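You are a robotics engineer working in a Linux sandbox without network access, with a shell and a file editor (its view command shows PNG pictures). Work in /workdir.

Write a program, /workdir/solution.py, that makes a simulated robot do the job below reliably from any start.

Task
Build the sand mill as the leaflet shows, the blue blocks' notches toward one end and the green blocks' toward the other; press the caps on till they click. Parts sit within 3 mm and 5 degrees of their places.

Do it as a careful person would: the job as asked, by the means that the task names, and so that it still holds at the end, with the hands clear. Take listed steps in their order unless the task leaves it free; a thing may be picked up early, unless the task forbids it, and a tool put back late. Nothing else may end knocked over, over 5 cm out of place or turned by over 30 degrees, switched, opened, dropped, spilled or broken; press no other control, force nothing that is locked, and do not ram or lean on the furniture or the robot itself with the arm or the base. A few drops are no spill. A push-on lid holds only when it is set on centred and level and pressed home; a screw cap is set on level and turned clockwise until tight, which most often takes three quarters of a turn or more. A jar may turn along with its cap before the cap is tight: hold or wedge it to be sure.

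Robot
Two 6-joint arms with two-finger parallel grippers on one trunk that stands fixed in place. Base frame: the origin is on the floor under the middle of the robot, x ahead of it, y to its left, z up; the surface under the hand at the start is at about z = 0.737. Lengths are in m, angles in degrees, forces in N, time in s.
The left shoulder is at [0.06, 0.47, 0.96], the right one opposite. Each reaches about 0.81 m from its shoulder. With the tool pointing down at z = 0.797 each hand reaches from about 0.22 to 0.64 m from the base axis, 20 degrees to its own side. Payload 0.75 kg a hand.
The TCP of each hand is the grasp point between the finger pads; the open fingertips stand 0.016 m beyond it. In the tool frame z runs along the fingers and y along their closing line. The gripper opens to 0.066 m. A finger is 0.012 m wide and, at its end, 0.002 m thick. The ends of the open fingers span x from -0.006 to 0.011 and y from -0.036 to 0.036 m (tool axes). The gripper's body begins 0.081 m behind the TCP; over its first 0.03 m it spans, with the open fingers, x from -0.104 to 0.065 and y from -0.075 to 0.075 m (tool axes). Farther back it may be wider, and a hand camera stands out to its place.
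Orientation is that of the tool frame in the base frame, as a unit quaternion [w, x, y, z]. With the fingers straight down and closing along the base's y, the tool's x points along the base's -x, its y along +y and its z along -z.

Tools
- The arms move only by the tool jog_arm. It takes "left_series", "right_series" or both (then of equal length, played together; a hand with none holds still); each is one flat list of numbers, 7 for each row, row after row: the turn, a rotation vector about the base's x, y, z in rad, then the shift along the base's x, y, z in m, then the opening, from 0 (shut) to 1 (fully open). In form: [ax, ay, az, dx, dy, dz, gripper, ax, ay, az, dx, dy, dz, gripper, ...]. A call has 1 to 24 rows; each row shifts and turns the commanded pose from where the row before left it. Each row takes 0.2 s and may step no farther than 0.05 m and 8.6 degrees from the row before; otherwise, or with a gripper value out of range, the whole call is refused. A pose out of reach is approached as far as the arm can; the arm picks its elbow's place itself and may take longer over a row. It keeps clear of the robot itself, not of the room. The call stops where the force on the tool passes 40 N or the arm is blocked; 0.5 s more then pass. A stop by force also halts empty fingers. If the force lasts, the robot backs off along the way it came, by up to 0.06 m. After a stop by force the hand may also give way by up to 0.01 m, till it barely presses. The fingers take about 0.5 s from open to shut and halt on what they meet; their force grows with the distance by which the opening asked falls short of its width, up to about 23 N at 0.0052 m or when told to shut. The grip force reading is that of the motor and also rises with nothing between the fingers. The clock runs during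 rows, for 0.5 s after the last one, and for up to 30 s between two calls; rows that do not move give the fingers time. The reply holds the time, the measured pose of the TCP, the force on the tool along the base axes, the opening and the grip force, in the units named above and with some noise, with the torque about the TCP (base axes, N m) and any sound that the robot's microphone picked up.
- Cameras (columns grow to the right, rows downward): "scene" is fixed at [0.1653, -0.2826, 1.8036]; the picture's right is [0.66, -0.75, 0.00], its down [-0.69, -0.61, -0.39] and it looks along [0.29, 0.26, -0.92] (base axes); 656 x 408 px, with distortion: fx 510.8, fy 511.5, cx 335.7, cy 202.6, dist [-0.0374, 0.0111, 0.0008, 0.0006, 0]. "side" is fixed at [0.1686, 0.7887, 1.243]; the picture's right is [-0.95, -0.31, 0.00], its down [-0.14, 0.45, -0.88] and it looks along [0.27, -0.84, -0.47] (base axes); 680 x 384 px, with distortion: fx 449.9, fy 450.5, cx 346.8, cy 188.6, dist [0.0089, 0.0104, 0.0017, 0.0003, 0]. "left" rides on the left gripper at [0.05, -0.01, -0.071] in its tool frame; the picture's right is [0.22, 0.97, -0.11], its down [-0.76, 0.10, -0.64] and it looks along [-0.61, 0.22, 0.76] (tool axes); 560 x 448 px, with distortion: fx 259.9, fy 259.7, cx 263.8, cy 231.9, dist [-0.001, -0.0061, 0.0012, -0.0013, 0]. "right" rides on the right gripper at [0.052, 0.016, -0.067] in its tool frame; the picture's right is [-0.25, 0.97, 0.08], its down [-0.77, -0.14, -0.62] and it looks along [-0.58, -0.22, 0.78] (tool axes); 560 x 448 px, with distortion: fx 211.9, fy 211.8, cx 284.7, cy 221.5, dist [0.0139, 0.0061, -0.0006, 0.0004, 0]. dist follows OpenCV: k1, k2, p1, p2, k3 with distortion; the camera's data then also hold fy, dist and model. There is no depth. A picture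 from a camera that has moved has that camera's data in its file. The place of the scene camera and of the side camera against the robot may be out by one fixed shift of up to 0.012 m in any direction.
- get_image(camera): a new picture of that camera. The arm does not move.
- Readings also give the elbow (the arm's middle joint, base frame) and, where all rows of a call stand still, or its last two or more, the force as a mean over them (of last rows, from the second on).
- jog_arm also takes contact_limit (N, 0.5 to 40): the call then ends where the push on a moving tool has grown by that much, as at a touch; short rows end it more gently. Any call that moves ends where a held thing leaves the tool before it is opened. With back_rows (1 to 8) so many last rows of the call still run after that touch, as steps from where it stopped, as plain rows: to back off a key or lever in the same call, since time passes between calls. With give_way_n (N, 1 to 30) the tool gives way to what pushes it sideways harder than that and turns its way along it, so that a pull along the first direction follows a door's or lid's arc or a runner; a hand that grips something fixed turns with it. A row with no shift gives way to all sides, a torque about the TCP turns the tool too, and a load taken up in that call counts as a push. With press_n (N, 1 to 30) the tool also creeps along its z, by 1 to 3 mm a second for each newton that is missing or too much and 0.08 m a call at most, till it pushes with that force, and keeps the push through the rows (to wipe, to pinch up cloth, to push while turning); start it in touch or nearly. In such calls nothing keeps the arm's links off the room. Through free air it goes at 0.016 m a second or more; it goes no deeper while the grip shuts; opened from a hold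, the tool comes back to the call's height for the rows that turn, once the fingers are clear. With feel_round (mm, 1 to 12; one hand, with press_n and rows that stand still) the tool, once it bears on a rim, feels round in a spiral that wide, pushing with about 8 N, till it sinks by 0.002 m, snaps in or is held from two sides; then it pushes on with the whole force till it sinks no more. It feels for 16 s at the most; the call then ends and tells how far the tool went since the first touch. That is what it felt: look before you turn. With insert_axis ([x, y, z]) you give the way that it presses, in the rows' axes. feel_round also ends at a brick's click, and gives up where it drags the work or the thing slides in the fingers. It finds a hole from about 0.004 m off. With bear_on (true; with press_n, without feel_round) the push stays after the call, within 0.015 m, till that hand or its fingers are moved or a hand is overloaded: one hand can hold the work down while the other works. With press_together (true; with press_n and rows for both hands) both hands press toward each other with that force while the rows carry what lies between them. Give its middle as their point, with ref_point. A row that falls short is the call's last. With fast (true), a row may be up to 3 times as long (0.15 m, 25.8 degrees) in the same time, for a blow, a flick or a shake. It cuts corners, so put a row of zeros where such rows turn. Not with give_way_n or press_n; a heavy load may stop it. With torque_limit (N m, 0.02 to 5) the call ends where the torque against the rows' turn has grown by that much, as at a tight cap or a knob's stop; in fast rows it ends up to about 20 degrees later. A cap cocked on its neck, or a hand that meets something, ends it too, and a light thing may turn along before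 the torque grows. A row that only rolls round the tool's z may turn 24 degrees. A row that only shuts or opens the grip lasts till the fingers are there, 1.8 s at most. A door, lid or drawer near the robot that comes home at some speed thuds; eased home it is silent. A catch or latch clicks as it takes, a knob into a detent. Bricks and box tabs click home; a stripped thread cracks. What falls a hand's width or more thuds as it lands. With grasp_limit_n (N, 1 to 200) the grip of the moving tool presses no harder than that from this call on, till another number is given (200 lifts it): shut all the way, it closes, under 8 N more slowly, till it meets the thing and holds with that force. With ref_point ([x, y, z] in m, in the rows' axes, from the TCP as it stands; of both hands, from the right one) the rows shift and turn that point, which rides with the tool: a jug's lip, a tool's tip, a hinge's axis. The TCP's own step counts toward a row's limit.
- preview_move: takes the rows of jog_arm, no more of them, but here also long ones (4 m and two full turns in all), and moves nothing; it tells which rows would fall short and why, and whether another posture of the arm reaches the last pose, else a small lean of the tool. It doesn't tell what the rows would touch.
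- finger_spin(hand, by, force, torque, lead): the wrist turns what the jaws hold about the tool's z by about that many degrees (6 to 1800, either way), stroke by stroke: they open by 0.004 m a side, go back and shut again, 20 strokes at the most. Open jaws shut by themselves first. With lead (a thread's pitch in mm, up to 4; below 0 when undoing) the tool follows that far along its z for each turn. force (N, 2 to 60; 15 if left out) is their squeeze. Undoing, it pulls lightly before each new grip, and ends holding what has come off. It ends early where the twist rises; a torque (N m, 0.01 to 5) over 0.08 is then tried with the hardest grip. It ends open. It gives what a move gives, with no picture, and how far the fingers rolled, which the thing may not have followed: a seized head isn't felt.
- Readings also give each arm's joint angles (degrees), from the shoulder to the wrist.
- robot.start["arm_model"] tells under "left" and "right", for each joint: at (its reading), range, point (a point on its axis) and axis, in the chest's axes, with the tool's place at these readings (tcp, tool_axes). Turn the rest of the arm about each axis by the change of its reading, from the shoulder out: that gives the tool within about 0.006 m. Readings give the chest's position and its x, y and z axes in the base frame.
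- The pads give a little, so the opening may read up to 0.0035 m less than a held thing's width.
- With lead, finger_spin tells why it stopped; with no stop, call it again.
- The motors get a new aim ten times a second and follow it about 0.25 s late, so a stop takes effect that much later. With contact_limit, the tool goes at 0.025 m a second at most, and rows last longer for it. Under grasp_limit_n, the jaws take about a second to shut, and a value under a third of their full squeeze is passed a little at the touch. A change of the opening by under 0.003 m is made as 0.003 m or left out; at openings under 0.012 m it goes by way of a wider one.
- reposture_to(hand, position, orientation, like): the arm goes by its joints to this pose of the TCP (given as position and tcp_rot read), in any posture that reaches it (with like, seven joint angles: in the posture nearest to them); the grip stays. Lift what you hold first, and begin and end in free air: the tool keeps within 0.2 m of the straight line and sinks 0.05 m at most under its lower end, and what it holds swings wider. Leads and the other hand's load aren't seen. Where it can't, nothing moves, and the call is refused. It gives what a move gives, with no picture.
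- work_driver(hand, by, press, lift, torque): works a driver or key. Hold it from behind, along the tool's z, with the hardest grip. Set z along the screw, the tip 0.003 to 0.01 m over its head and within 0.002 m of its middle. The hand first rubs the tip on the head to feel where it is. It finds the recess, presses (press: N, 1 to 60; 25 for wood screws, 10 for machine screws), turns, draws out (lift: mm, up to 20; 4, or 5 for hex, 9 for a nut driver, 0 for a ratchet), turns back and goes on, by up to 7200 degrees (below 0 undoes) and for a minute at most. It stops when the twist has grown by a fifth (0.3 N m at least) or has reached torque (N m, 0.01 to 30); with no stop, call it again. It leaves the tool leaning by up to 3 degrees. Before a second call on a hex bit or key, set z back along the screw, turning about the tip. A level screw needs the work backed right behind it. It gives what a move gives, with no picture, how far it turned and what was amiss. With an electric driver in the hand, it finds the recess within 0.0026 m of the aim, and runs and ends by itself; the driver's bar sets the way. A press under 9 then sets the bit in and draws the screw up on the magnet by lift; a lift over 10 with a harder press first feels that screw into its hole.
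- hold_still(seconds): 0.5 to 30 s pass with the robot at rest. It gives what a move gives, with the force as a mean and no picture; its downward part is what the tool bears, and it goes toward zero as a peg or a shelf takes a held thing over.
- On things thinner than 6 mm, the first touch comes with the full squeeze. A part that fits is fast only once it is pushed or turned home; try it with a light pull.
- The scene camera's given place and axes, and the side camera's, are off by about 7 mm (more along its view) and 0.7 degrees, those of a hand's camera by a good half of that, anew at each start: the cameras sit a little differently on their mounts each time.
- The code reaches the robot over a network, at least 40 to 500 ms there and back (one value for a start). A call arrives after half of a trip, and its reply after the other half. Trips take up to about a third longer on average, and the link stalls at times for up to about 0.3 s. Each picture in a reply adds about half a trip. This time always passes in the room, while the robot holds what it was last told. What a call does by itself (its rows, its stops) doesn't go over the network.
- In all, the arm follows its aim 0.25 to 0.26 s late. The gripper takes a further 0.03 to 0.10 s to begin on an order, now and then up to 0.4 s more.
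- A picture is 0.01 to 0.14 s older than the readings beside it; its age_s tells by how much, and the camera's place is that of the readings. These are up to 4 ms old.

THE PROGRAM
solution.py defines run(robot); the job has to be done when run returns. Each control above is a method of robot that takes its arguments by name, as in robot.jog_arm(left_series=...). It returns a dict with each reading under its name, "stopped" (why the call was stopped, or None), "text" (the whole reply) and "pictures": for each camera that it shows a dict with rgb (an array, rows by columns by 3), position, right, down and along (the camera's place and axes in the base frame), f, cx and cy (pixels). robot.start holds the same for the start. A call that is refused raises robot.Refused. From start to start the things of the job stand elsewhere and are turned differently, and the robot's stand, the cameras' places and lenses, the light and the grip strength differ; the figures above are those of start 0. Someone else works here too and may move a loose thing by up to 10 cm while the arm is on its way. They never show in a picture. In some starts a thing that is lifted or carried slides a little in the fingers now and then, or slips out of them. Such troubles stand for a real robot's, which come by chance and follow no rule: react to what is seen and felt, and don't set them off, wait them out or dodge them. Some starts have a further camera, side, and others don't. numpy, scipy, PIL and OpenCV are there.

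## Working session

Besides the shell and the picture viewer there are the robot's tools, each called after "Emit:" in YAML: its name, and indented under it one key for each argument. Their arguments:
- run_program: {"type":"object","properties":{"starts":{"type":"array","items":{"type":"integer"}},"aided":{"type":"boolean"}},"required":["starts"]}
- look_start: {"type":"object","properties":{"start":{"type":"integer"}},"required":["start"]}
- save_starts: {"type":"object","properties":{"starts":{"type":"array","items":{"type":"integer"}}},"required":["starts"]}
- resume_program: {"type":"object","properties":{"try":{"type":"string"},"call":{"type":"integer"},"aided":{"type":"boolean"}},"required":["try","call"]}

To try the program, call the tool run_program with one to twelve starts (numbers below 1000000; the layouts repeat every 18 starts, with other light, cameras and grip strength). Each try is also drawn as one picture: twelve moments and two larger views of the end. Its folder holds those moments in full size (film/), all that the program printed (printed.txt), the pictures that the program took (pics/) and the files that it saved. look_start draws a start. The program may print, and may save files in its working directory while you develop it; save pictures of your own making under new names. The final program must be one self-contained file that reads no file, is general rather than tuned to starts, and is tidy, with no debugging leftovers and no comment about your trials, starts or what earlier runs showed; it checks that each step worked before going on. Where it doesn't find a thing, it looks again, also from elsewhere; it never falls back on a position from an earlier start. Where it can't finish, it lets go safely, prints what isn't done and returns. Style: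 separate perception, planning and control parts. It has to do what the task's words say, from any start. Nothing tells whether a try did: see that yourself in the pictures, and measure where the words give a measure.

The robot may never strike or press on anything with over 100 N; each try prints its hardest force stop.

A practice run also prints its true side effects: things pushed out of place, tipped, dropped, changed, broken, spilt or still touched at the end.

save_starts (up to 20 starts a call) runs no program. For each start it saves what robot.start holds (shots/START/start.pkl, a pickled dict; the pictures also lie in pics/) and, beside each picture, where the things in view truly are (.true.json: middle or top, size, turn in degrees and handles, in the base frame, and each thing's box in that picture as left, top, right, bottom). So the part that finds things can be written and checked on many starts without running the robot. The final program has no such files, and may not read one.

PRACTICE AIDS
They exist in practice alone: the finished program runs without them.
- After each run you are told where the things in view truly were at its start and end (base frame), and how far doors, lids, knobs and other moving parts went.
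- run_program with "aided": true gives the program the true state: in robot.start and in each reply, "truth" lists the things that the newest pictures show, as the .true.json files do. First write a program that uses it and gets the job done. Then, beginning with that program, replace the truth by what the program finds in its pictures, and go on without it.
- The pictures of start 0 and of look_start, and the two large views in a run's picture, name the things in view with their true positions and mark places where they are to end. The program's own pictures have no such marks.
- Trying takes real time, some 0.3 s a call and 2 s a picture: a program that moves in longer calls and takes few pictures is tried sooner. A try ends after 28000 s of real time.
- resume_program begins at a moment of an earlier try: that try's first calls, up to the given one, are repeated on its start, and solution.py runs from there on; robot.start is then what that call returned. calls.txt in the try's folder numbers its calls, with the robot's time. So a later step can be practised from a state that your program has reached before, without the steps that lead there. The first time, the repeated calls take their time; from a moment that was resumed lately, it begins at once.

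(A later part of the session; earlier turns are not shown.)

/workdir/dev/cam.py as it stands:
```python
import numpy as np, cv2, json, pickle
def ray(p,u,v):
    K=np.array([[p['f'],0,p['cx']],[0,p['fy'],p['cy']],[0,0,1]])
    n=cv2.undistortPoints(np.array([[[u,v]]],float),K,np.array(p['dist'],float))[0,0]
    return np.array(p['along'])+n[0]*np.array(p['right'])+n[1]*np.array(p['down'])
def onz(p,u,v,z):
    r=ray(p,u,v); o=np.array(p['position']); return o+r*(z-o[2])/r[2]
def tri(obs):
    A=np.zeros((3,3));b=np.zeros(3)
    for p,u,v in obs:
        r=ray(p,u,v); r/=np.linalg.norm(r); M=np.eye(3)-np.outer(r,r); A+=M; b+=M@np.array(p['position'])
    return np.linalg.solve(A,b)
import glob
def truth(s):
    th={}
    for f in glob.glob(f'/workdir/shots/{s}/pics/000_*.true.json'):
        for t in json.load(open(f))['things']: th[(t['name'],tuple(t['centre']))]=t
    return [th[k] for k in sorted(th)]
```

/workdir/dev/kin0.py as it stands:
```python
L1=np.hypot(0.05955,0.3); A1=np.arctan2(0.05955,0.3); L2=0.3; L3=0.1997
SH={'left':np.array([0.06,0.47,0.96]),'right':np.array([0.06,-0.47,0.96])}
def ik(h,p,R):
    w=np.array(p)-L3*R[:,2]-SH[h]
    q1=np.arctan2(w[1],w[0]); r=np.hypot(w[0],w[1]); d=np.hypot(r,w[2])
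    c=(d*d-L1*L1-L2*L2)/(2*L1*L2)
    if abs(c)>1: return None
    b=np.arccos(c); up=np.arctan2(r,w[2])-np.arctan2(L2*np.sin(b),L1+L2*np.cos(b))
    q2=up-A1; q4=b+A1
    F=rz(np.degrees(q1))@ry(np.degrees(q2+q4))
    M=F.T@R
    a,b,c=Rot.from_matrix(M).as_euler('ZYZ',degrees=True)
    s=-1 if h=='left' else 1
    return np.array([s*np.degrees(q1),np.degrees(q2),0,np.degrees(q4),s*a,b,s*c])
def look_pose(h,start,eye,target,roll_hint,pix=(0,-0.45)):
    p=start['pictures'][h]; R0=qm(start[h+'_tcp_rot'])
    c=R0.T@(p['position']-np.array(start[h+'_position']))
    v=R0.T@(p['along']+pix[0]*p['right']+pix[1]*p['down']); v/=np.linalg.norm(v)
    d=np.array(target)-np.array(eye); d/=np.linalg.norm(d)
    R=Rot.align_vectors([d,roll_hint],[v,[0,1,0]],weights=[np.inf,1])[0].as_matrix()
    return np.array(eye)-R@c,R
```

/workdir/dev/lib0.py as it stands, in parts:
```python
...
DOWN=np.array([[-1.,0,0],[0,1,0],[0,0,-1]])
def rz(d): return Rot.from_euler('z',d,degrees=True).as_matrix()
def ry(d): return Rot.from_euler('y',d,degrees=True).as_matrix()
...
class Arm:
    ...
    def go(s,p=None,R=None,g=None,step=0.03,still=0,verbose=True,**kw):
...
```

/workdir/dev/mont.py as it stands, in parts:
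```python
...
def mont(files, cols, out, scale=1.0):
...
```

View /workdir/out/a.png

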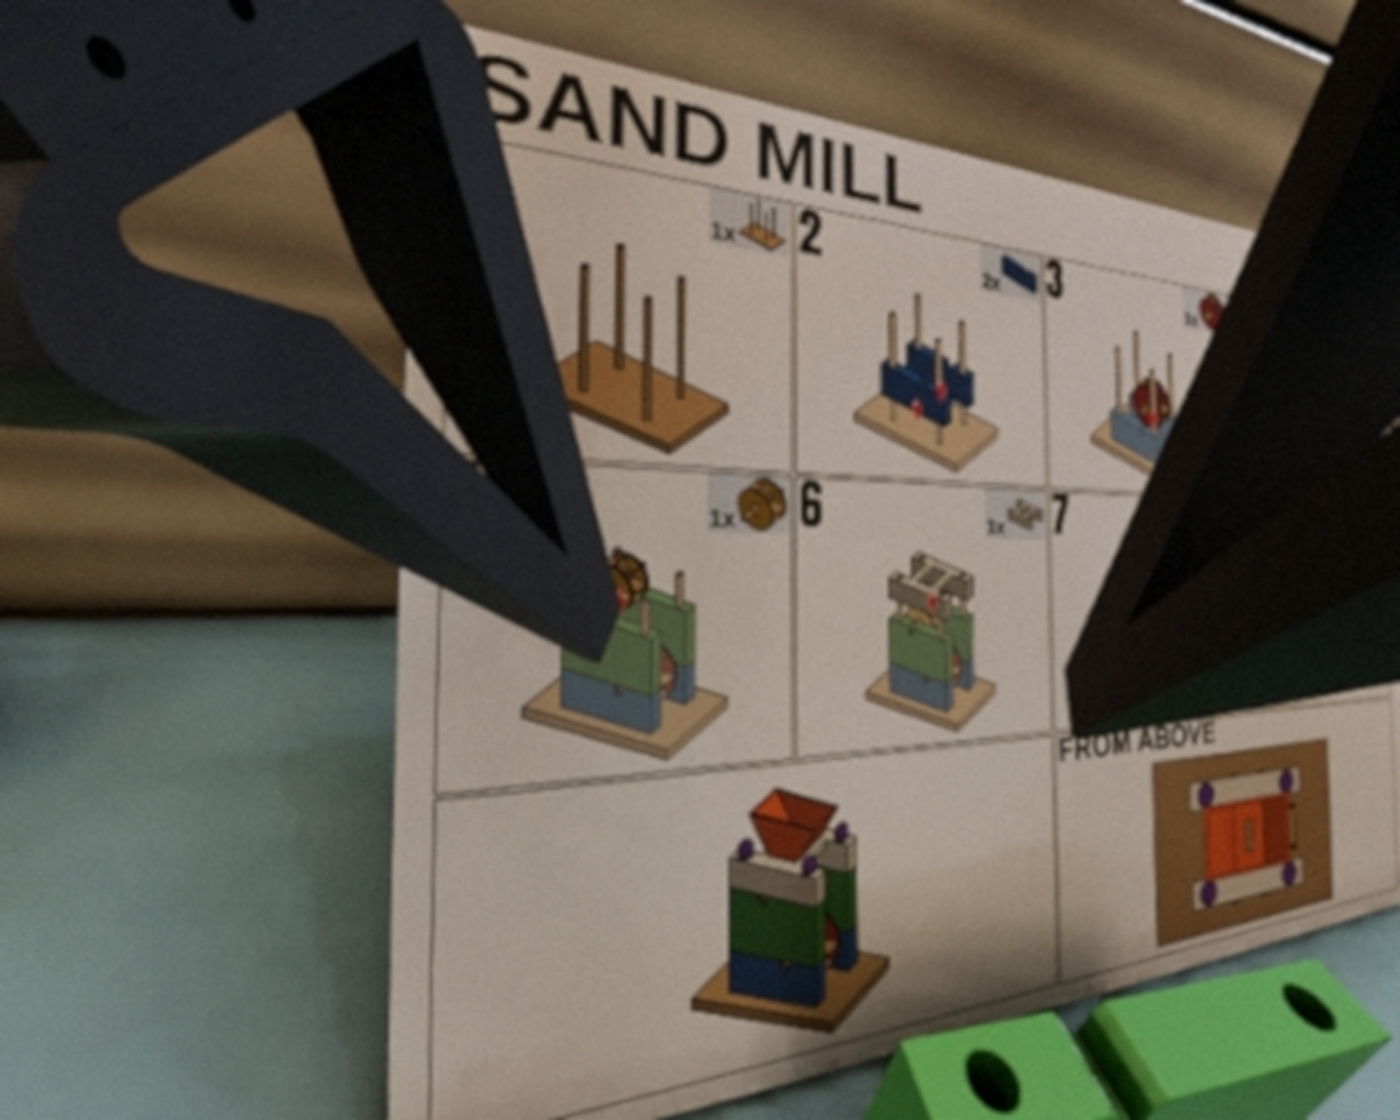

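```bash
cd /workdir; python3 - <<'E'
import sys; sys.path.insert(0,'dev')
from cam import *
d=pickle.load(open('shots/2/start.pkl','rb'))
s=d['pictures']['scene']; e=d['pictures']['side']
print(onz(s,1541-1312,116,.748),onz(s,1724-1312,95,.748))
for k in range(36):
    d=pickle.load(open(f'shots/{k}/start.pkl','rb'))
    o=[]
    for h in ['left','right']:
        p=d['pictures'][h]; g=cv2.cvtColor(p['rgb'],cv2.COLOR_RGB2GRAY).astype(np.float32)
        def G(x): return np.hypot(cv2.Sobel(x,-1,1,0),cv2.Sobel(x,-1,0,1))
        o+= [p['f'],round(float(np.percentile(G(g),99.7)/np.percentile(G(cv2.GaussianBlur(g,(0,0),2)),99.7)),2),round(float(np.median(np.abs(g-cv2.GaussianBlur(g,(0,0),1.5)))),2),int(np.percentile(g,80))]
    print(k,o,list(d['pictures']))
E
cat >> dev/kin0.py <<'E'
def okq(q): return not(q is None or q[3]<25 or q[5]>120 or abs(q[4])>150 or abs(q[6])>160 or q[3]>165 or q[1]>68 or q[5]<10)
class Ex:
    def __init__(s,robot):
        s.robot=robot; s.L=Arm(robot,'left'); s.R=Arm(robot,'right'); s.log=[]
        s.T={}
        for t in robot.start.get('truth',[]): s.T.setdefault(t['name'],[]).append(t)
    def snap(s,a,tag=''):
        im=s.robot.get_image(camera=a.h)
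        s.log.append((a.h,{k:v for k,v in a.last.items() if k!='pictures'},im['pictures'][a.h],tag,im.get('truth')))
        pickle.dump(s.log,open('log.pkl','wb'))
    def pathok(s,a,p,R):
        rv=Rot.from_matrix(R@a.R.T).as_rotvec(); q0=None
        for t in np.linspace(0,1,25):
            q=ik(a.h,a.p+(p-a.p)*t,Rot.from_rotvec(rv*t).as_matrix()@a.R)
            if not okq(q) or (q0 is not None and abs(q-q0).max()>40): return False
            q0=q
        return True
    def look(s,a,eye,tg,tag='',zmin=0.0):
        d=np.array(tg)-SH[a.h]; d[2]=0; d/=np.linalg.norm(d); best=None
        for roll in range(-180,180,15):
          for pix in [(0,-0.35),(0,-0.1),(0,0.15)]:
            p,Rm=look_pose(a.h,s.robot.start,eye,tg,rz(roll)@[-d[1],d[0],0],pix)
            q=ik(a.h,p,Rm)
            if not okq(q) or Rm[2,2]>-0.3 or p[2]<zmin or abs(Rm[2,1])>0.6: continue
            c=abs(roll)/180+pix[1]*3+2*(1+Rm[2,2])
            if (best is None or c<best[0]) and s.pathok(a,p,Rm): best=(c,p,Rm)
        if best is None: print('skip',tag,eye); return
        a.go(best[1],best[2],still=2,verbose=False); s.snap(a,tag)
E
cat dev/lib0.py dev/kin0.py > solution.py; cat >> solution.py <<'E'
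def run(robot):
    E=Ex(robot); L,R=E.L,E.R
    L.go([0.3,0.35,1.05],DOWN)
    E.look(R,[0.60,-0.27,1.03],[0.79,-0.22,0.92],'leaf')
    E.look(R,[0.60,-0.30,0.97],[0.76,-0.24,0.87],'leaf')
    E.look(R,[0.60,-0.31,0.92],[0.71,-0.22,0.79],'leaf')
    for nm,dist,zm in [('mill bridge',0.15,0.815),('sand hopper',0.15,0.835),('red paddle wheel',0.17,0.87),('yellow paddle wheel',0.16,0.87)]:
        c=np.array(E.T[nm][0]['centre'])
        for az,el in [(180,88),(180,45),(225,45),(270,55),(135,50),(90,60),(0,60)]:
            E.look(R,c+dist*rz(az)@ry(-el)@[1,0,0],c,nm,zm)
    R.go([0.33,-0.33,1.05],DOWN)
    c=np.array(E.T['mill base'][0]['centre'])
    for az,el in [(200,80),(180,55),(225,55),(260,55)]:
        E.look(R,c+0.24*rz(az)@ry(-el)@[1,0,0],c,'base',0.96)
E
```

```text
[0.67504644 0.10827259 0.748     ] [ 0.67175655 -0.3112976   0.748     ]
0 [259.9, 1.97, 1.04, 139, 211.9, 2.63, 1.33, 132] ['scene', 'right', 'left', 'side']
1 [214.8, 1.71, 0.96, 169, 205.3, 2.69, 1.03, 156] ['scene', 'right', 'left', 'side']
2 [215.8, 1.87, 1.16, 105, 279.0, 2.44, 1.2, 111] ['scene', 'right', 'left', 'side']
3 [228.3, 2.29, 0.77, 122, 238.9, 2.13, 0.73, 140] ['scene', 'right', 'left', 'side']
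4 [210.9, 2.74, 1.2, 142, 195.0, 2.51, 1.02, 159] ['scene', 'right', 'left', 'side']
5 [251.6, 2.42, 1.1, 153, 200.4, 2.49, 0.83, 143] ['scene', 'right', 'left', 'side']
6 [256.8, 2.02, 1.52, 139, 213.0, 1.82, 0.83, 117] ['scene', 'right', 'left', 'side']
7 [238.7, 2.86, 1.52, 136, 220.0, 1.89, 1.68, 158] ['scene', 'right', 'left', 'side']
8 [215.3, 2.49, 1.8, 161, 220.3, 2.17, 0.81, 179] ['scene', 'right', 'left', 'side']
9 [237.8, 2.01, 0.68, 111, 235.0, 2.11, 1.42, 115] ['scene', 'right', 'left', 'side']
10 [240.9, 2.38, 0.69, 142, 269.6, 2.06, 1.21, 134] ['scene', 'right', 'left', 'side']
11 [260.1, 1.94, 0.73, 122, 235.6, 2.39, 0.78, 137] ['scene', 'right', 'left', 'side']
12 [264.7, 2.14, 1.48, 124, 226.9, 2.15, 1.09, 123] ['scene', 'right', 'left', 'side']
13 [220.5, 2.04, 1.72, 153, 225.9, 2.49, 0.91, 201] ['scene', 'right', 'left', 'side']
14 [236.2, 2.02, 0.63, 153, 269.4, 2.41, 0.74, 141] ['scene', 'right', 'left', 'side']
15 [239.2, 2.89, 0.76, 132, 234.9, 2.36, 1.12, 156] ['scene', 'right', 'left', 'side']
16 [233.0, 2.75, 1.0, 163, 247.1, 2.67, 1.75, 137] ['scene', 'right', 'left', 'side']
17 [228.8, 2.44, 1.01, 145, 226.5, 2.33, 1.01, 124] ['scene', 'right', 'left', 'side']
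18 [244.4, 2.79, 1.47, 174, 235.0, 2.73, 1.77, 160] ['scene', 'right', 'left', 'side']
19 [232.5, 2.66, 1.17, 139, 200.6, 2.54, 0.82, 138] ['scene', 'right', 'left', 'side']
20 [213.8, 2.33, 1.51, 160, 205.8, 2.47, 0.71, 114] ['scene', 'right', 'left', 'side']
21 [235.3, 2.15, 1.12, 126, 209.8, 2.42, 0.85, 121] ['scene', 'right', 'left', 'side']
22 [236.5, 2.26, 0.72, 166, 224.0, 2.38, 1.83, 151] ['scene', 'right', 'left', 'side']
23 [212.3, 1.88, 0.91, 157, 210.5, 2.16, 1.21, 158] ['scene', 'right', 'left', 'side']
24 [261.6, 2.24, 1.85, 132, 236.4, 2.26, 1.35, 119] ['scene', 'right', 'left', 'side']
25 [239.1, 2.42, 1.0, 156, 256.4, 2.33, 1.02, 153] ['scene', 'right', 'left', 'side']
26 [203.7, 2.97, 1.21, 142, 247.5, 2.74, 0.76, 163] ['scene', 'right', 'left', 'side']
27 [194.1, 2.53, 0.74, 140, 266.7, 2.56, 1.52, 163] ['scene', 'right', 'left', 'side']
28 [239.1, 2.27, 0.89, 142, 198.1, 2.23, 0.94, 118] ['scene', 'right', 'left', 'side']
29 [238.1, 2.11, 1.43, 141, 240.8, 2.34, 1.81, 156] ['scene', 'right', 'left', 'side']
30 [237.5, 2.36, 1.09, 131, 251.1, 1.97, 1.13, 188] ['scene', 'right', 'left', 'side']
31 [228.5, 2.24, 0.83, 105, 227.4, 2.12, 0.76, 138] ['scene', 'right', 'left', 'side']
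32 [237.8, 1.89, 1.48, 155, 265.2, 1.99, 0.81, 216] ['scene', 'right', 'left', 'side']
33 [236.3, 2.06, 1.16, 112, 229.9, 2.5, 0.8, 128] ['scene', 'right', 'left', 'side']
34 [248.0, 2.22, 1.42, 131, 231.9, 2.25, 0.78, 152] ['scene', 'right', 'left', 'side']
35 [265.7, 1.91, 0.89, 179, 241.3, 2.69, 0.82, 148] ['scene', 'right', 'left', 'side']
```

Emit:
run_program:
  starts: [2]
  aided: true

```text
start 2: the program ran to its end; ended at 112 s after 72 calls; force stops 0; side effects: none; picture: runs/005_start2/film.png
truly, at the start (base frame, m): mill base middle [0.504, -0.17, 0.838], turned -11.0 degrees; blue side block middle [0.254, 0.027, 0.772], turned -88.0 degrees; blue side block middle [0.467, 0.001, 0.772], turned 173.0 degrees; green side block middle [0.548, 0.114, 0.785], turned -144.0 degrees; green side block middle [0.428, 0.146, 0.785], turned 3.0 degrees; red paddle wheel middle [0.329, -0.296, 0.797], turned 90.0 degrees; yellow paddle wheel middle [0.329, -0.386, 0.797], turned 90.0 degrees; mill bridge middle [0.519, -0.359, 0.765], turned -136.0 degrees; sand hopper middle [0.562, -0.5, 0.774], turned 132.0 degrees; post cap middle [0.462, 0.362, 0.757], turned -2.0 degrees; post cap middle [0.443, 0.221, 0.757], turned 24.0 degrees; post cap middle [0.306, 0.289, 0.757], turned 5.0 degrees; post cap middle [0.261, 0.131, 0.757], turned -125.0 degrees; wheel rest middle [0.329, -0.338, 0.775], turned -90.0 degrees
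truly, at the end (base frame, m): mill base middle [0.571, -0.197, 0.838], turned -62.0 degrees; blue side block middle [0.254, 0.027, 0.772], turned -88.0 degrees; blue side block middle [0.467, 0.001, 0.772], turned 173.0 degrees; green side block middle [0.548, 0.114, 0.785], turned -144.0 degrees; green side block middle [0.428, 0.146, 0.785], turned 3.0 degrees; red paddle wheel middle [0.329, -0.296, 0.797], turned 90.0 degrees; yellow paddle wheel middle [0.329, -0.386, 0.797], turned 90.0 degrees; mill bridge middle [0.519, -0.359, 0.765], turned -136.0 degrees; sand hopper middle [0.514, -0.491, 0.774], turned 129.0 degrees; post cap middle [0.462, 0.362, 0.757], turned -2.0 degrees; post cap middle [0.443, 0.221, 0.757], turned 24.0 degrees; post cap middle [0.306, 0.289, 0.757], turned 5.0 degrees; post cap middle [0.261, 0.131, 0.757], turned -125.0 degrees; wheel rest middle [0.329, -0.338, 0.775], turned -90.0 degrees; leaflet middle [0.767, -0.102, 0.881], turned -90.0 degrees
truly, parts that move: sand pail handle turns from 93 (shut) to -93 (open) degrees: 93 at the start, 93 to 93 on the way, 93 at the end
left t 2.5 cmd [0.3  0.35 1.05] err mm [ 0.6 -1.4  4.8] rot [-0.5  0.3  0.2] F [5.8, -3.4, 3.1] w 0.0661 None [26.4, -16.9, 0.0, 108.8, 0.5, 88.2, 26.5]
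right t 102.0 cmd [ 0.33 -0.33  1.05] err mm [-0.2 -1.6 -5.1] rot [-0.3  1.  -0.8] F [-0.2, -1.1, -4.5] w 0.0661 None [27.0, -9.8, 0.0, 103.8, 0.2, 87.0, 27.8]
```

```bash
cd /workdir; python3 - <<'E'
import sys; sys.path.insert(0,'dev')
from cam import *; from mont import mont
import glob
print(glob.glob('runs/005_start2/*'))
L=pickle.load(open(glob.glob('runs/005_start2/**/log.pkl',recursive=True)[0],'rb'))
for i,l in enumerate(L): print(i,l[3],[(t['name'],t['centre'],t['yaw']) for t in l[4] if t['name'] in('mill base','sand hopper')])
print([t for t in L[0][4] if t['name']=='leaflet'])
im=lambda i:L[i][2]['rgb'][:,:,::-1].copy()
mont([im(i)[::-1,::-1][60:400,60:500].copy() for i in range(len(L)) if L[i][3]=='leaf'],2,'out/a.png',2.0)
mont([im(i)[:300,130:460].copy() for i in range(len(L)) if L[i][3] in('mill bridge','sand hopper')],5,'out/b.png',1.2)
mont([im(i)[:300,130:460].copy() for i in range(len(L)) if 'wheel' in L[i][3]],5,'out/c.png',1.2)
E
```

```text
['runs/005_start2/film', 'runs/005_start2/calls.txt', 'runs/005_start2/solution.py', 'runs/005_start2/printed.txt', 'runs/005_start2/pics', 'runs/005_start2/log.pkl', 'runs/005_start2/film.png']
0 leaf [('mill base', [0.504, -0.17, 0.838], -11.0), ('sand hopper', [0.562, -0.5, 0.774], 132.0)]
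1 leaf [('mill base', [0.504, -0.17, 0.838], -11.0), ('sand hopper', [0.562, -0.5, 0.774], 132.0)]
2 leaf [('mill base', [0.504, -0.17, 0.838], -11.0), ('sand hopper', [0.562, -0.5, 0.774], 132.0)]
3 mill bridge [('mill base', [0.504, -0.17, 0.838], -11.0), ('sand hopper', [0.562, -0.5, 0.774], 132.0)]
4 mill bridge [('mill base', [0.504, -0.17, 0.838], -11.0), ('sand hopper', [0.562, -0.5, 0.774], 132.0)]
5 mill bridge [('mill base', [0.504, -0.17, 0.838], -11.0), ('sand hopper', [0.562, -0.5, 0.774], 132.0)]
6 mill bridge [('mill base', [0.504, -0.17, 0.838], -11.0), ('sand hopper', [0.562, -0.5, 0.774], 132.0)]
7 mill bridge [('mill base', [0.504, -0.17, 0.838], -11.0), ('sand hopper', [0.562, -0.5, 0.774], 132.0)]
8 mill bridge [('mill base', [0.509, -0.168, 0.838], -7.0), ('sand hopper', [0.562, -0.5, 0.774], 132.0)]
9 mill bridge [('mill base', [0.497, -0.197, 0.839], -24.0), ('sand hopper', [0.562, -0.5, 0.774], 132.0)]
10 sand hopper [('mill base', [0.571, -0.197, 0.838], -62.0), ('sand hopper', [0.555, -0.506, 0.774], 137.0)]
11 sand hopper [('mill base', [0.571, -0.197, 0.838], -62.0), ('sand hopper', [0.555, -0.506, 0.774], 137.0)]
12 sand hopper [('mill base', [0.571, -0.197, 0.838], -62.0), ('sand hopper', [0.555, -0.506, 0.774], 137.0)]
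13 sand hopper [('mill base', [0.571, -0.197, 0.838], -62.0), ('sand hopper', [0.555, -0.506, 0.774], 137.0)]
14 sand hopper [('mill base', [0.571, -0.197, 0.838], -62.0), ('sand hopper', [0.526, -0.477, 0.774], 134.0)]
15 sand hopper [('mill base', [0.571, -0.197, 0.838], -62.0), ('sand hopper', [0.526, -0.477, 0.774], 134.0)]
16 sand hopper [('mill base', [0.571, -0.197, 0.838], -62.0), ('sand hopper', [0.514, -0.491, 0.774], 129.0)]
17 red paddle wheel [('mill base', [0.571, -0.197, 0.838], -62.0), ('sand hopper', [0.514, -0.491, 0.774], 129.0)]
18 red paddle wheel [('mill base', [0.571, -0.197, 0.838], -62.0), ('sand hopper', [0.514, -0.491, 0.774], 129.0)]
19 red paddle wheel [('mill base', [0.571, -0.197, 0.838], -62.0), ('sand hopper', [0.514, -0.491, 0.774], 129.0)]
20 red paddle wheel [('mill base', [0.571, -0.197, 0.838], -62.0), ('sand hopper', [0.514, -0.491, 0.774], 129.0)]
21 red paddle wheel [('mill base', [0.571, -0.197, 0.838], -62.0), ('sand hopper', [0.514, -0.491, 0.774], 129.0)]
22 red paddle wheel [('mill base', [0.571, -0.197, 0.838], -62.0), ('sand hopper', [0.514, -0.491, 0.774], 129.0)]
23 red paddle wheel [('mill base', [0.571, -0.197, 0.838], -62.0), ('sand hopper', [0.514, -0.491, 0.774], 129.0)]
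24 yellow paddle wheel [('mill base', [0.571, -0.197, 0.838], -62.0), ('sand hopper', [0.514, -0.491, 0.774], 129.0)]
25 yellow paddle wheel [('mill base', [0.571, -0.197, 0.838], -62.0), ('sand hopper', [0.514, -0.491, 0.774], 129.0)]
26 yellow paddle wheel [('mill base', [0.571, -0.197, 0.838], -62.0), ('sand hopper', [0.514, -0.491, 0.774], 129.0)]
27 yellow paddle wheel [('mill base', [0.571, -0.197, 0.838], -62.0), ('sand hopper', [0.514, -0.491, 0.774], 129.0)]
28 yellow paddle wheel [('mill base', [0.571, -0.197, 0.838], -62.0), ('sand hopper', [0.514, -0.491, 0.774], 129.0)]
29 yellow paddle wheel [('mill base', [0.571, -0.197, 0.838], -62.0), ('sand hopper', [0.514, -0.491, 0.774], 129.0)]
30 yellow paddle wheel [('mill base', [0.571, -0.197, 0.838], -62.0), ('sand hopper', [0.514, -0.491, 0.774], 129.0)]
31 base [('mill base', [0.571, -0.197, 0.838], -62.0), ('sand hopper', [0.514, -0.491, 0.774], 129.0)]
32 base [('mill base', [0.571, -0.197, 0.838], -62.0), ('sand hopper', [0.514, -0.491, 0.774], 129.0)]
33 base [('mill base', [0.571, -0.197, 0.838], -62.0), ('sand hopper', [0.514, -0.491, 0.774], 129.0)]
34 base [('mill base', [0.571, -0.197, 0.838], -62.0), ('sand hopper', [0.514, -0.491, 0.774], 129.0)]
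[{'name': 'leaflet', 'centre': [0.767, -0.102, 0.881], 'size': [0.42, 0.193, 0.265], 'yaw': -90.0, 'tilt': 0, 'foot_top_z': [0.748, 1.013]}]
```

View /workdir/out/a.png

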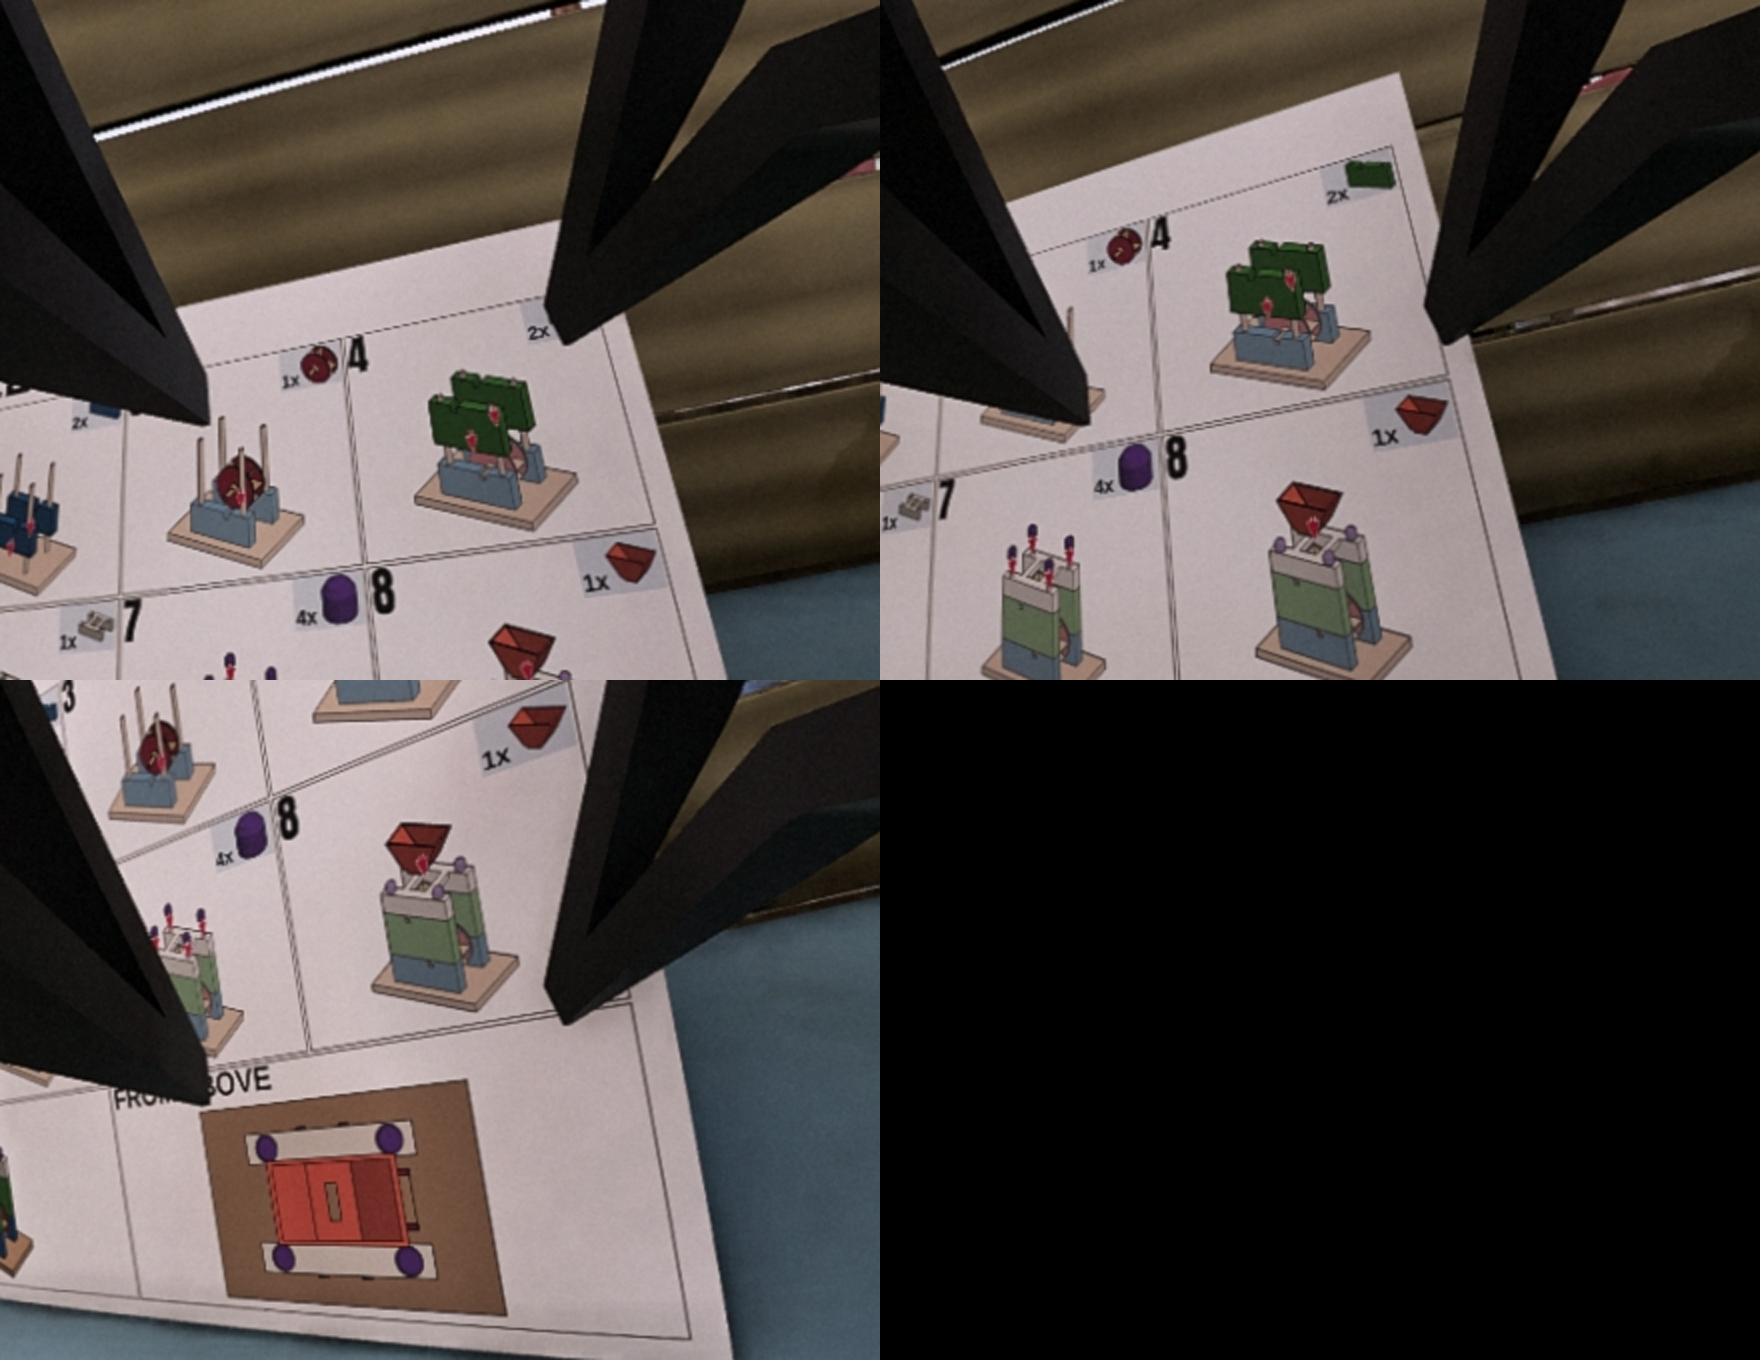

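View /workdir/out/b.png

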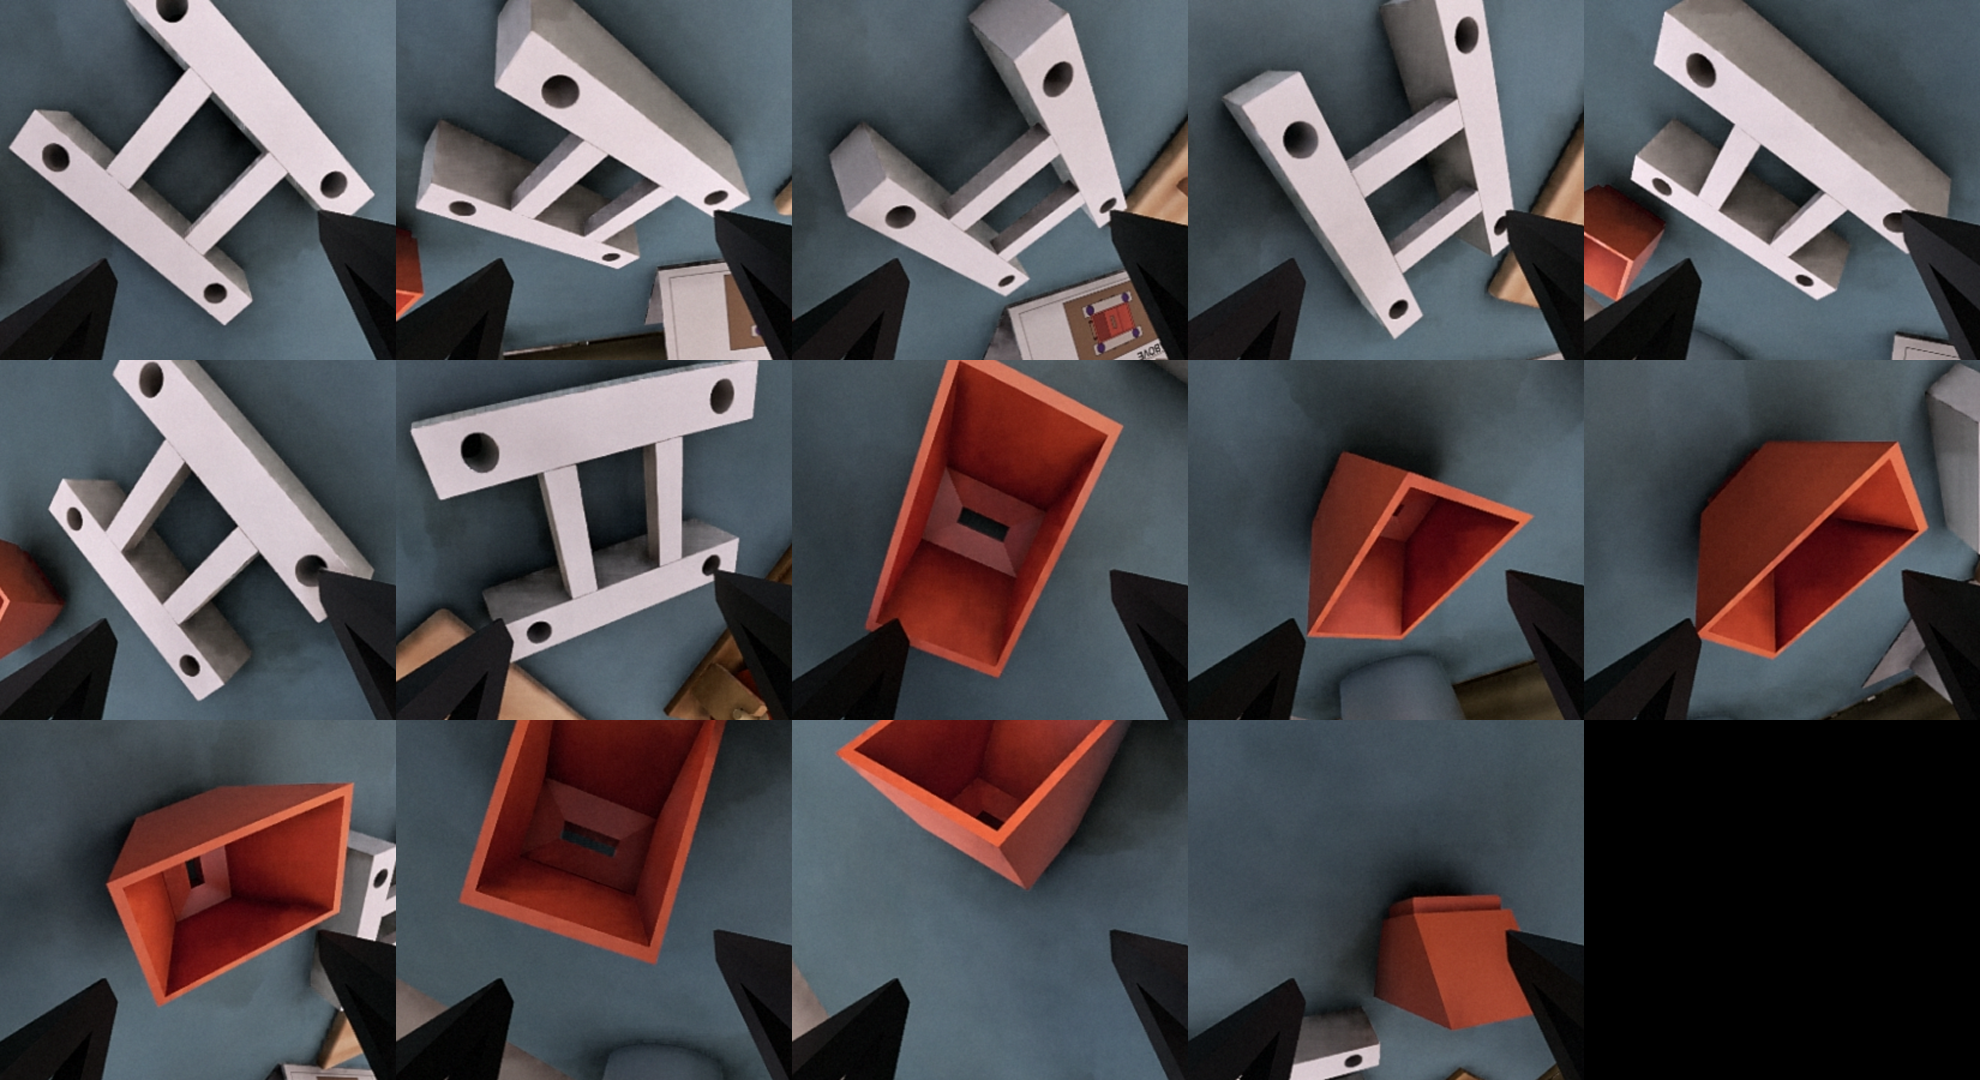

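View /workdir/out/c.png

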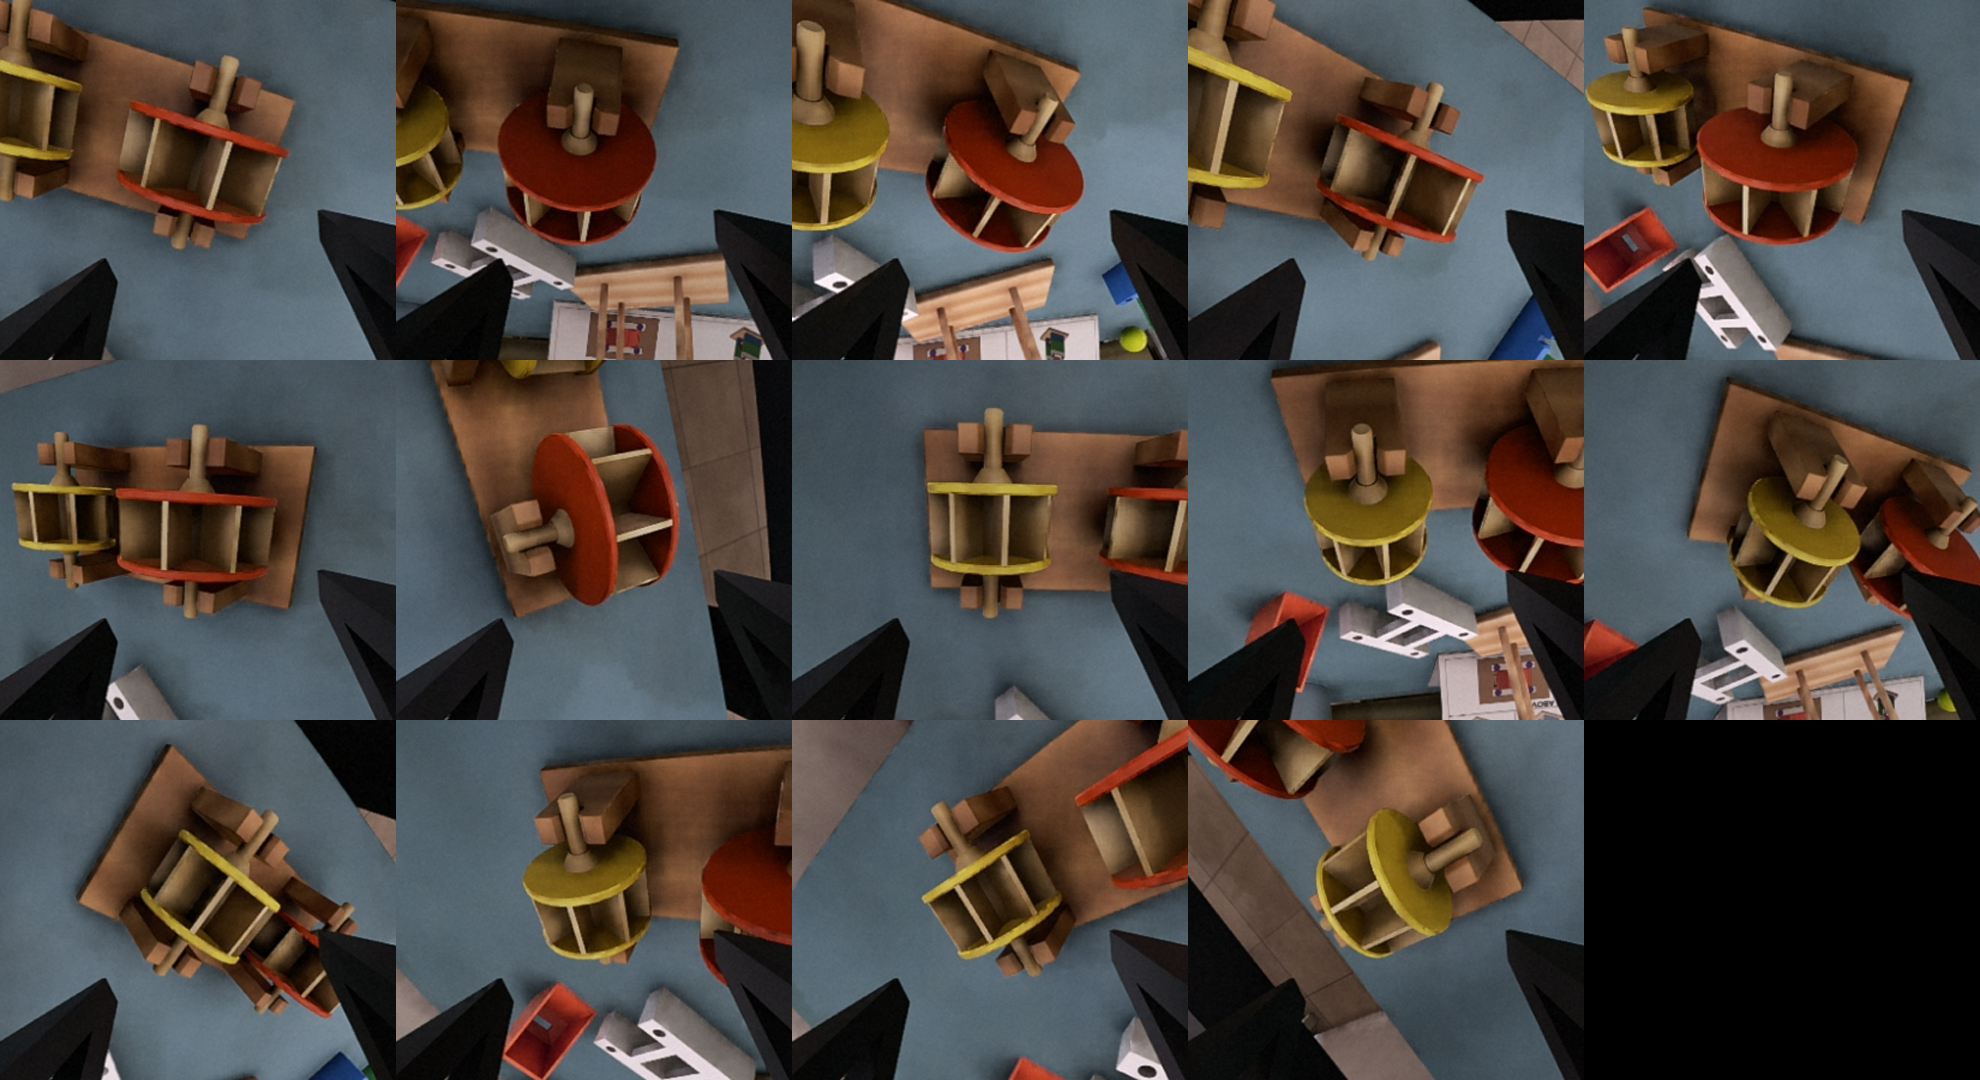

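```bash
cd /workdir; cat dev/lib0.py dev/kin0.py > solution.py; cat >> solution.py <<'E'
def run(robot):
    E=Ex(robot); L,R=E.L,E.R
    R.go([0.33,-0.33,1.05],DOWN)
    L.go([0.45,0.40,0.90],DOWN)
    for g in (1,0.66,0.33,0):
        L.go(g=g,still=5); E.snap(L,'fingers')
    L.go(g=1,still=4)
    caps=sorted(E.T['post cap'],key=lambda t:-t['centre'][1]); c=np.array(caps[0]['centre'])
    for az,el in [(180,88),(180,40),(120,35)]:
        E.look(L,c+0.11*rz(az)@ry(-el)@[1,0,0],c,'cap',c[2]+0.022)
    L.go([0.40,0.30,0.95],DOWN)
    for t in E.T['blue side block']+E.T['green side block']:
        c=np.array(t['centre'])
        for az,el in [(180,88),(180,55),(120,50)]:
            E.look(L,c+0.17*rz(az)@ry(-el)@[1,0,0],c,t['name'],0.85)
    L.go([0.35,0.3,1.05],DOWN)
    c=np.array(E.T['mill base'][0]['centre'])
    for az,el in [(200,85),(180,65),(225,60),(260,60),(270,75)]:
        E.look(R,c+0.215*rz(az)@ry(-el)@[1,0,0],c+[0,0,0.03],'base',0.945)
    R.go([0.33,-0.33,1.05],DOWN)
    for g in (1,0.66,0.33,0):
        R.go(g=g,still=5); E.snap(R,'fingers')
    R.go([0.33,-0.13,1.12],rz(80)@ry(-70)@DOWN,g=1)
    for yaw in (0,-45,-90,-135,-180):
        L.go([0.30,0.09,1.0],rz(yaw)@DOWN,g=0.3); R.last=L.last; E.snap(R,'hand')
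    L.go(g=1,still=4); R.last=L.last; E.snap(R,'hand')
    L.go([0.30,0.09,1.0],rz(-90)@DOWN); R.last=L.last; E.snap(R,'hand')
    L.go([0.33,0.01,1.08],rz(-80)@ry(-70)@DOWN); R.last=L.last; E.snap(R,'hand')
E
```

```text
(no output)
```

Emit:
run_program:
  starts: [16]
  aided: true

```text
start 16: the program ran to its end; ended at 123 s after 67 calls; force stops 0; side effects: none; picture: runs/006_start16/film.png
truly, at the start (base frame, m): mill base middle [0.4, -0.128, 0.826], turned -84.0 degrees; blue side block middle [0.507, 0.192, 0.761], turned -80.0 degrees; blue side block middle [0.424, 0.171, 0.761], turned 102.0 degrees; green side block middle [0.332, 0.159, 0.773], turned -46.0 degrees; green side block middle [0.668, 0.149, 0.773], turned 3.0 degrees; red paddle wheel middle [0.356, -0.309, 0.785], turned 86.0 degrees; yellow paddle wheel middle [0.349, -0.399, 0.785], turned 86.0 degrees; mill bridge middle [0.604, -0.097, 0.753], turned 88.0 degrees; sand hopper middle [0.551, -0.498, 0.763], turned 108.0 degrees; post cap middle [0.414, 0.428, 0.745], turned -50.0 degrees; post cap middle [0.323, 0.328, 0.745], turned 158.0 degrees; post cap middle [0.382, 0.298, 0.745], turned -65.0 degrees; post cap middle [0.686, 0.276, 0.745], turned -9.0 degrees; wheel rest middle [0.352, -0.351, 0.764], turned -94.0 degrees
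truly, at the end (base frame, m): mill base middle [0.4, -0.128, 0.826], turned -84.0 degrees; blue side block middle [0.507, 0.192, 0.761], turned -80.0 degrees; blue side block middle [0.424, 0.171, 0.761], turned 102.0 degrees; green side block middle [0.332, 0.159, 0.773], turned -46.0 degrees; green side block middle [0.668, 0.149, 0.773], turned 3.0 degrees; red paddle wheel middle [0.356, -0.309, 0.785], turned 86.0 degrees; yellow paddle wheel middle [0.349, -0.399, 0.785], turned 86.0 degrees; mill bridge middle [0.604, -0.097, 0.753], turned 88.0 degrees; sand hopper middle [0.551, -0.498, 0.763], turned 108.0 degrees; post cap middle [0.414, 0.428, 0.745], turned -50.0 degrees; post cap middle [0.323, 0.328, 0.745], turned 158.0 degrees; post cap middle [0.382, 0.298, 0.745], turned -65.0 degrees; post cap middle [0.686, 0.276, 0.745], turned -9.0 degrees; wheel rest middle [0.352, -0.351, 0.764], turned -94.0 degrees
25585]
skip blue side block [0.45236305 0.28663397 0.89122756]
skip blue side block [0.41806709 0.171      0.93089644]
skip blue side block [0.32649201 0.171      0.90025585]
skip blue side block [0.36936305 0.26563397 0.89122756]
left t 63.1 cmd [0.35 0.3  1.05] err mm [ 3.4 -0.9 -0.8] rot [-0.6  0.1 -0.1] F [6.9, -3.5, 1.7] w 0.066 None [29.9, -3.9, 0.0, 96.6, 0.6, 87.1, 29.7]
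right t 80.8 cmd [ 0.33 -0.33  1.05] err mm [1.3 5.5 3.3] rot [0.8 0.3 0.5] F [6.2, 3.8, 3.1] w 0.066 None [27.6, -9.7, 0.0, 102.2, 0.9, 87.5, 27.1]
right t 83.1 cmd [ 0.33 -0.33  1.05] err mm [0.8 4.9 3. ] rot [0.7 0.3 0.2] F [7.5, 3.2, 2.0] w 0.066 None [27.6, -9.8, 0.0, 102.3, 0.8, 87.5, 27.3]
right t 86.3 cmd [ 0.33 -0.33  1.05] err mm [0.5 4.6 3.1] rot [0.7 0.3 0.2] F [6.2, 3.9, 3.0] w 0.044 None [27.6, -9.9, 0.0, 102.4, 0.8, 87.5, 27.3]
right t 89.5 cmd [ 0.33 -0.33  1.05] err mm [0.6 4.4 3.1] rot [0.6 0.3 0.2] F [5.5, 4.1, 2.6] w 0.022 None [27.6, -9.9, 0.0, 102.4, 0.7, 87.5, 27.3]
right t 92.5 cmd [ 0.33 -0.33  1.05] err mm [0.7 4.2 3.2] rot [0.6 0.3 0.2] F [7.5, 4.1, 2.1] w 0.0 None [27.6, -9.9, 0.0, 102.4, 0.7, 87.5, 27.3]
right t 96.8 cmd [ 0.33 -0.13  1.12] err mm [-3.7  0.7 -3. ] rot [-0.6  1.4  1. ] F [-5.3, -3.3, -2.2] w 0.066 None [33.1, -12.0, 0.0, 117.1, 75.4, 46.2, -89.9]
left t 99.4 cmd [0.3  0.09 1.  ] err mm [-2.9  4.  -2.4] rot [ 0.   0.3 -0.2] F [-5.9, 7.7, -3.2] w 0.02 None [57.6, 17.4, 0.0, 78.6, 0.3, 84.2, 57.3]
left t 102.3 cmd [0.3  0.09 1.  ] err mm [-2.2  2.8 -1.9] rot [-0.3  1.   0.2] F [-3.2, 5.8, -1.0] w 0.02 None [57.3, 17.8, 0.0, 77.9, 1.0, 84.6, 12.4]
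left t 105.3 cmd [0.3  0.09 1.  ] err mm [-2.5  2.  -2.1] rot [0.2 1.7 0.3] F [-6.6, 7.2, -2.7] w 0.02 None [57.3, 18.6, 0.0, 76.8, 1.2, 85.9, -32.6]
left t 108.2 cmd [0.3  0.09 1.  ] err mm [-1.2  2.4 -1.3] rot [1.5 2.1 0.4] F [-2.8, 5.0, -0.7] w 0.02 None [57.3, 19.4, 0.0, 75.4, 0.9, 87.6, -77.4]
left t 111.2 cmd [0.3  0.09 1.  ] err mm [-0.2  3.7 -1.4] rot [2.4 1.4 0.8] F [-3.0, 5.6, -1.3] w 0.02 None [57.5, 19.6, 0.0, 75.1, -0.1, 88.1, -121.8]
left t 114.1 cmd [0.3  0.09 1.  ] err mm [ 0.1  3.6 -1.4] rot [2.4 1.3 0.7] F [-1.5, 3.6, 0.8] w 0.066 None [57.5, 19.6, 0.0, 75.1, -0.1, 88.0, -121.8]
left t 118.3 cmd [0.3  0.09 1.  ] err mm [-1.4 -0.4 -8.1] rot [ 0.7  2.2 -0.6] F [6.8, -9.4, 1.7] w 0.066 None [57.3, 19.7, 0.0, 76.3, 1.4, 85.9, -33.5]
left t 121.8 cmd [0.33 0.01 1.08] err mm [-2.5 -0.4 -4.3] rot [ 0.4  0.3 -1.9] F [2.4, -3.6, 2.5] w 0.066 None [48.7, 5.1, 0.0, 106.0, 85.1, 31.1, -97.0]
```

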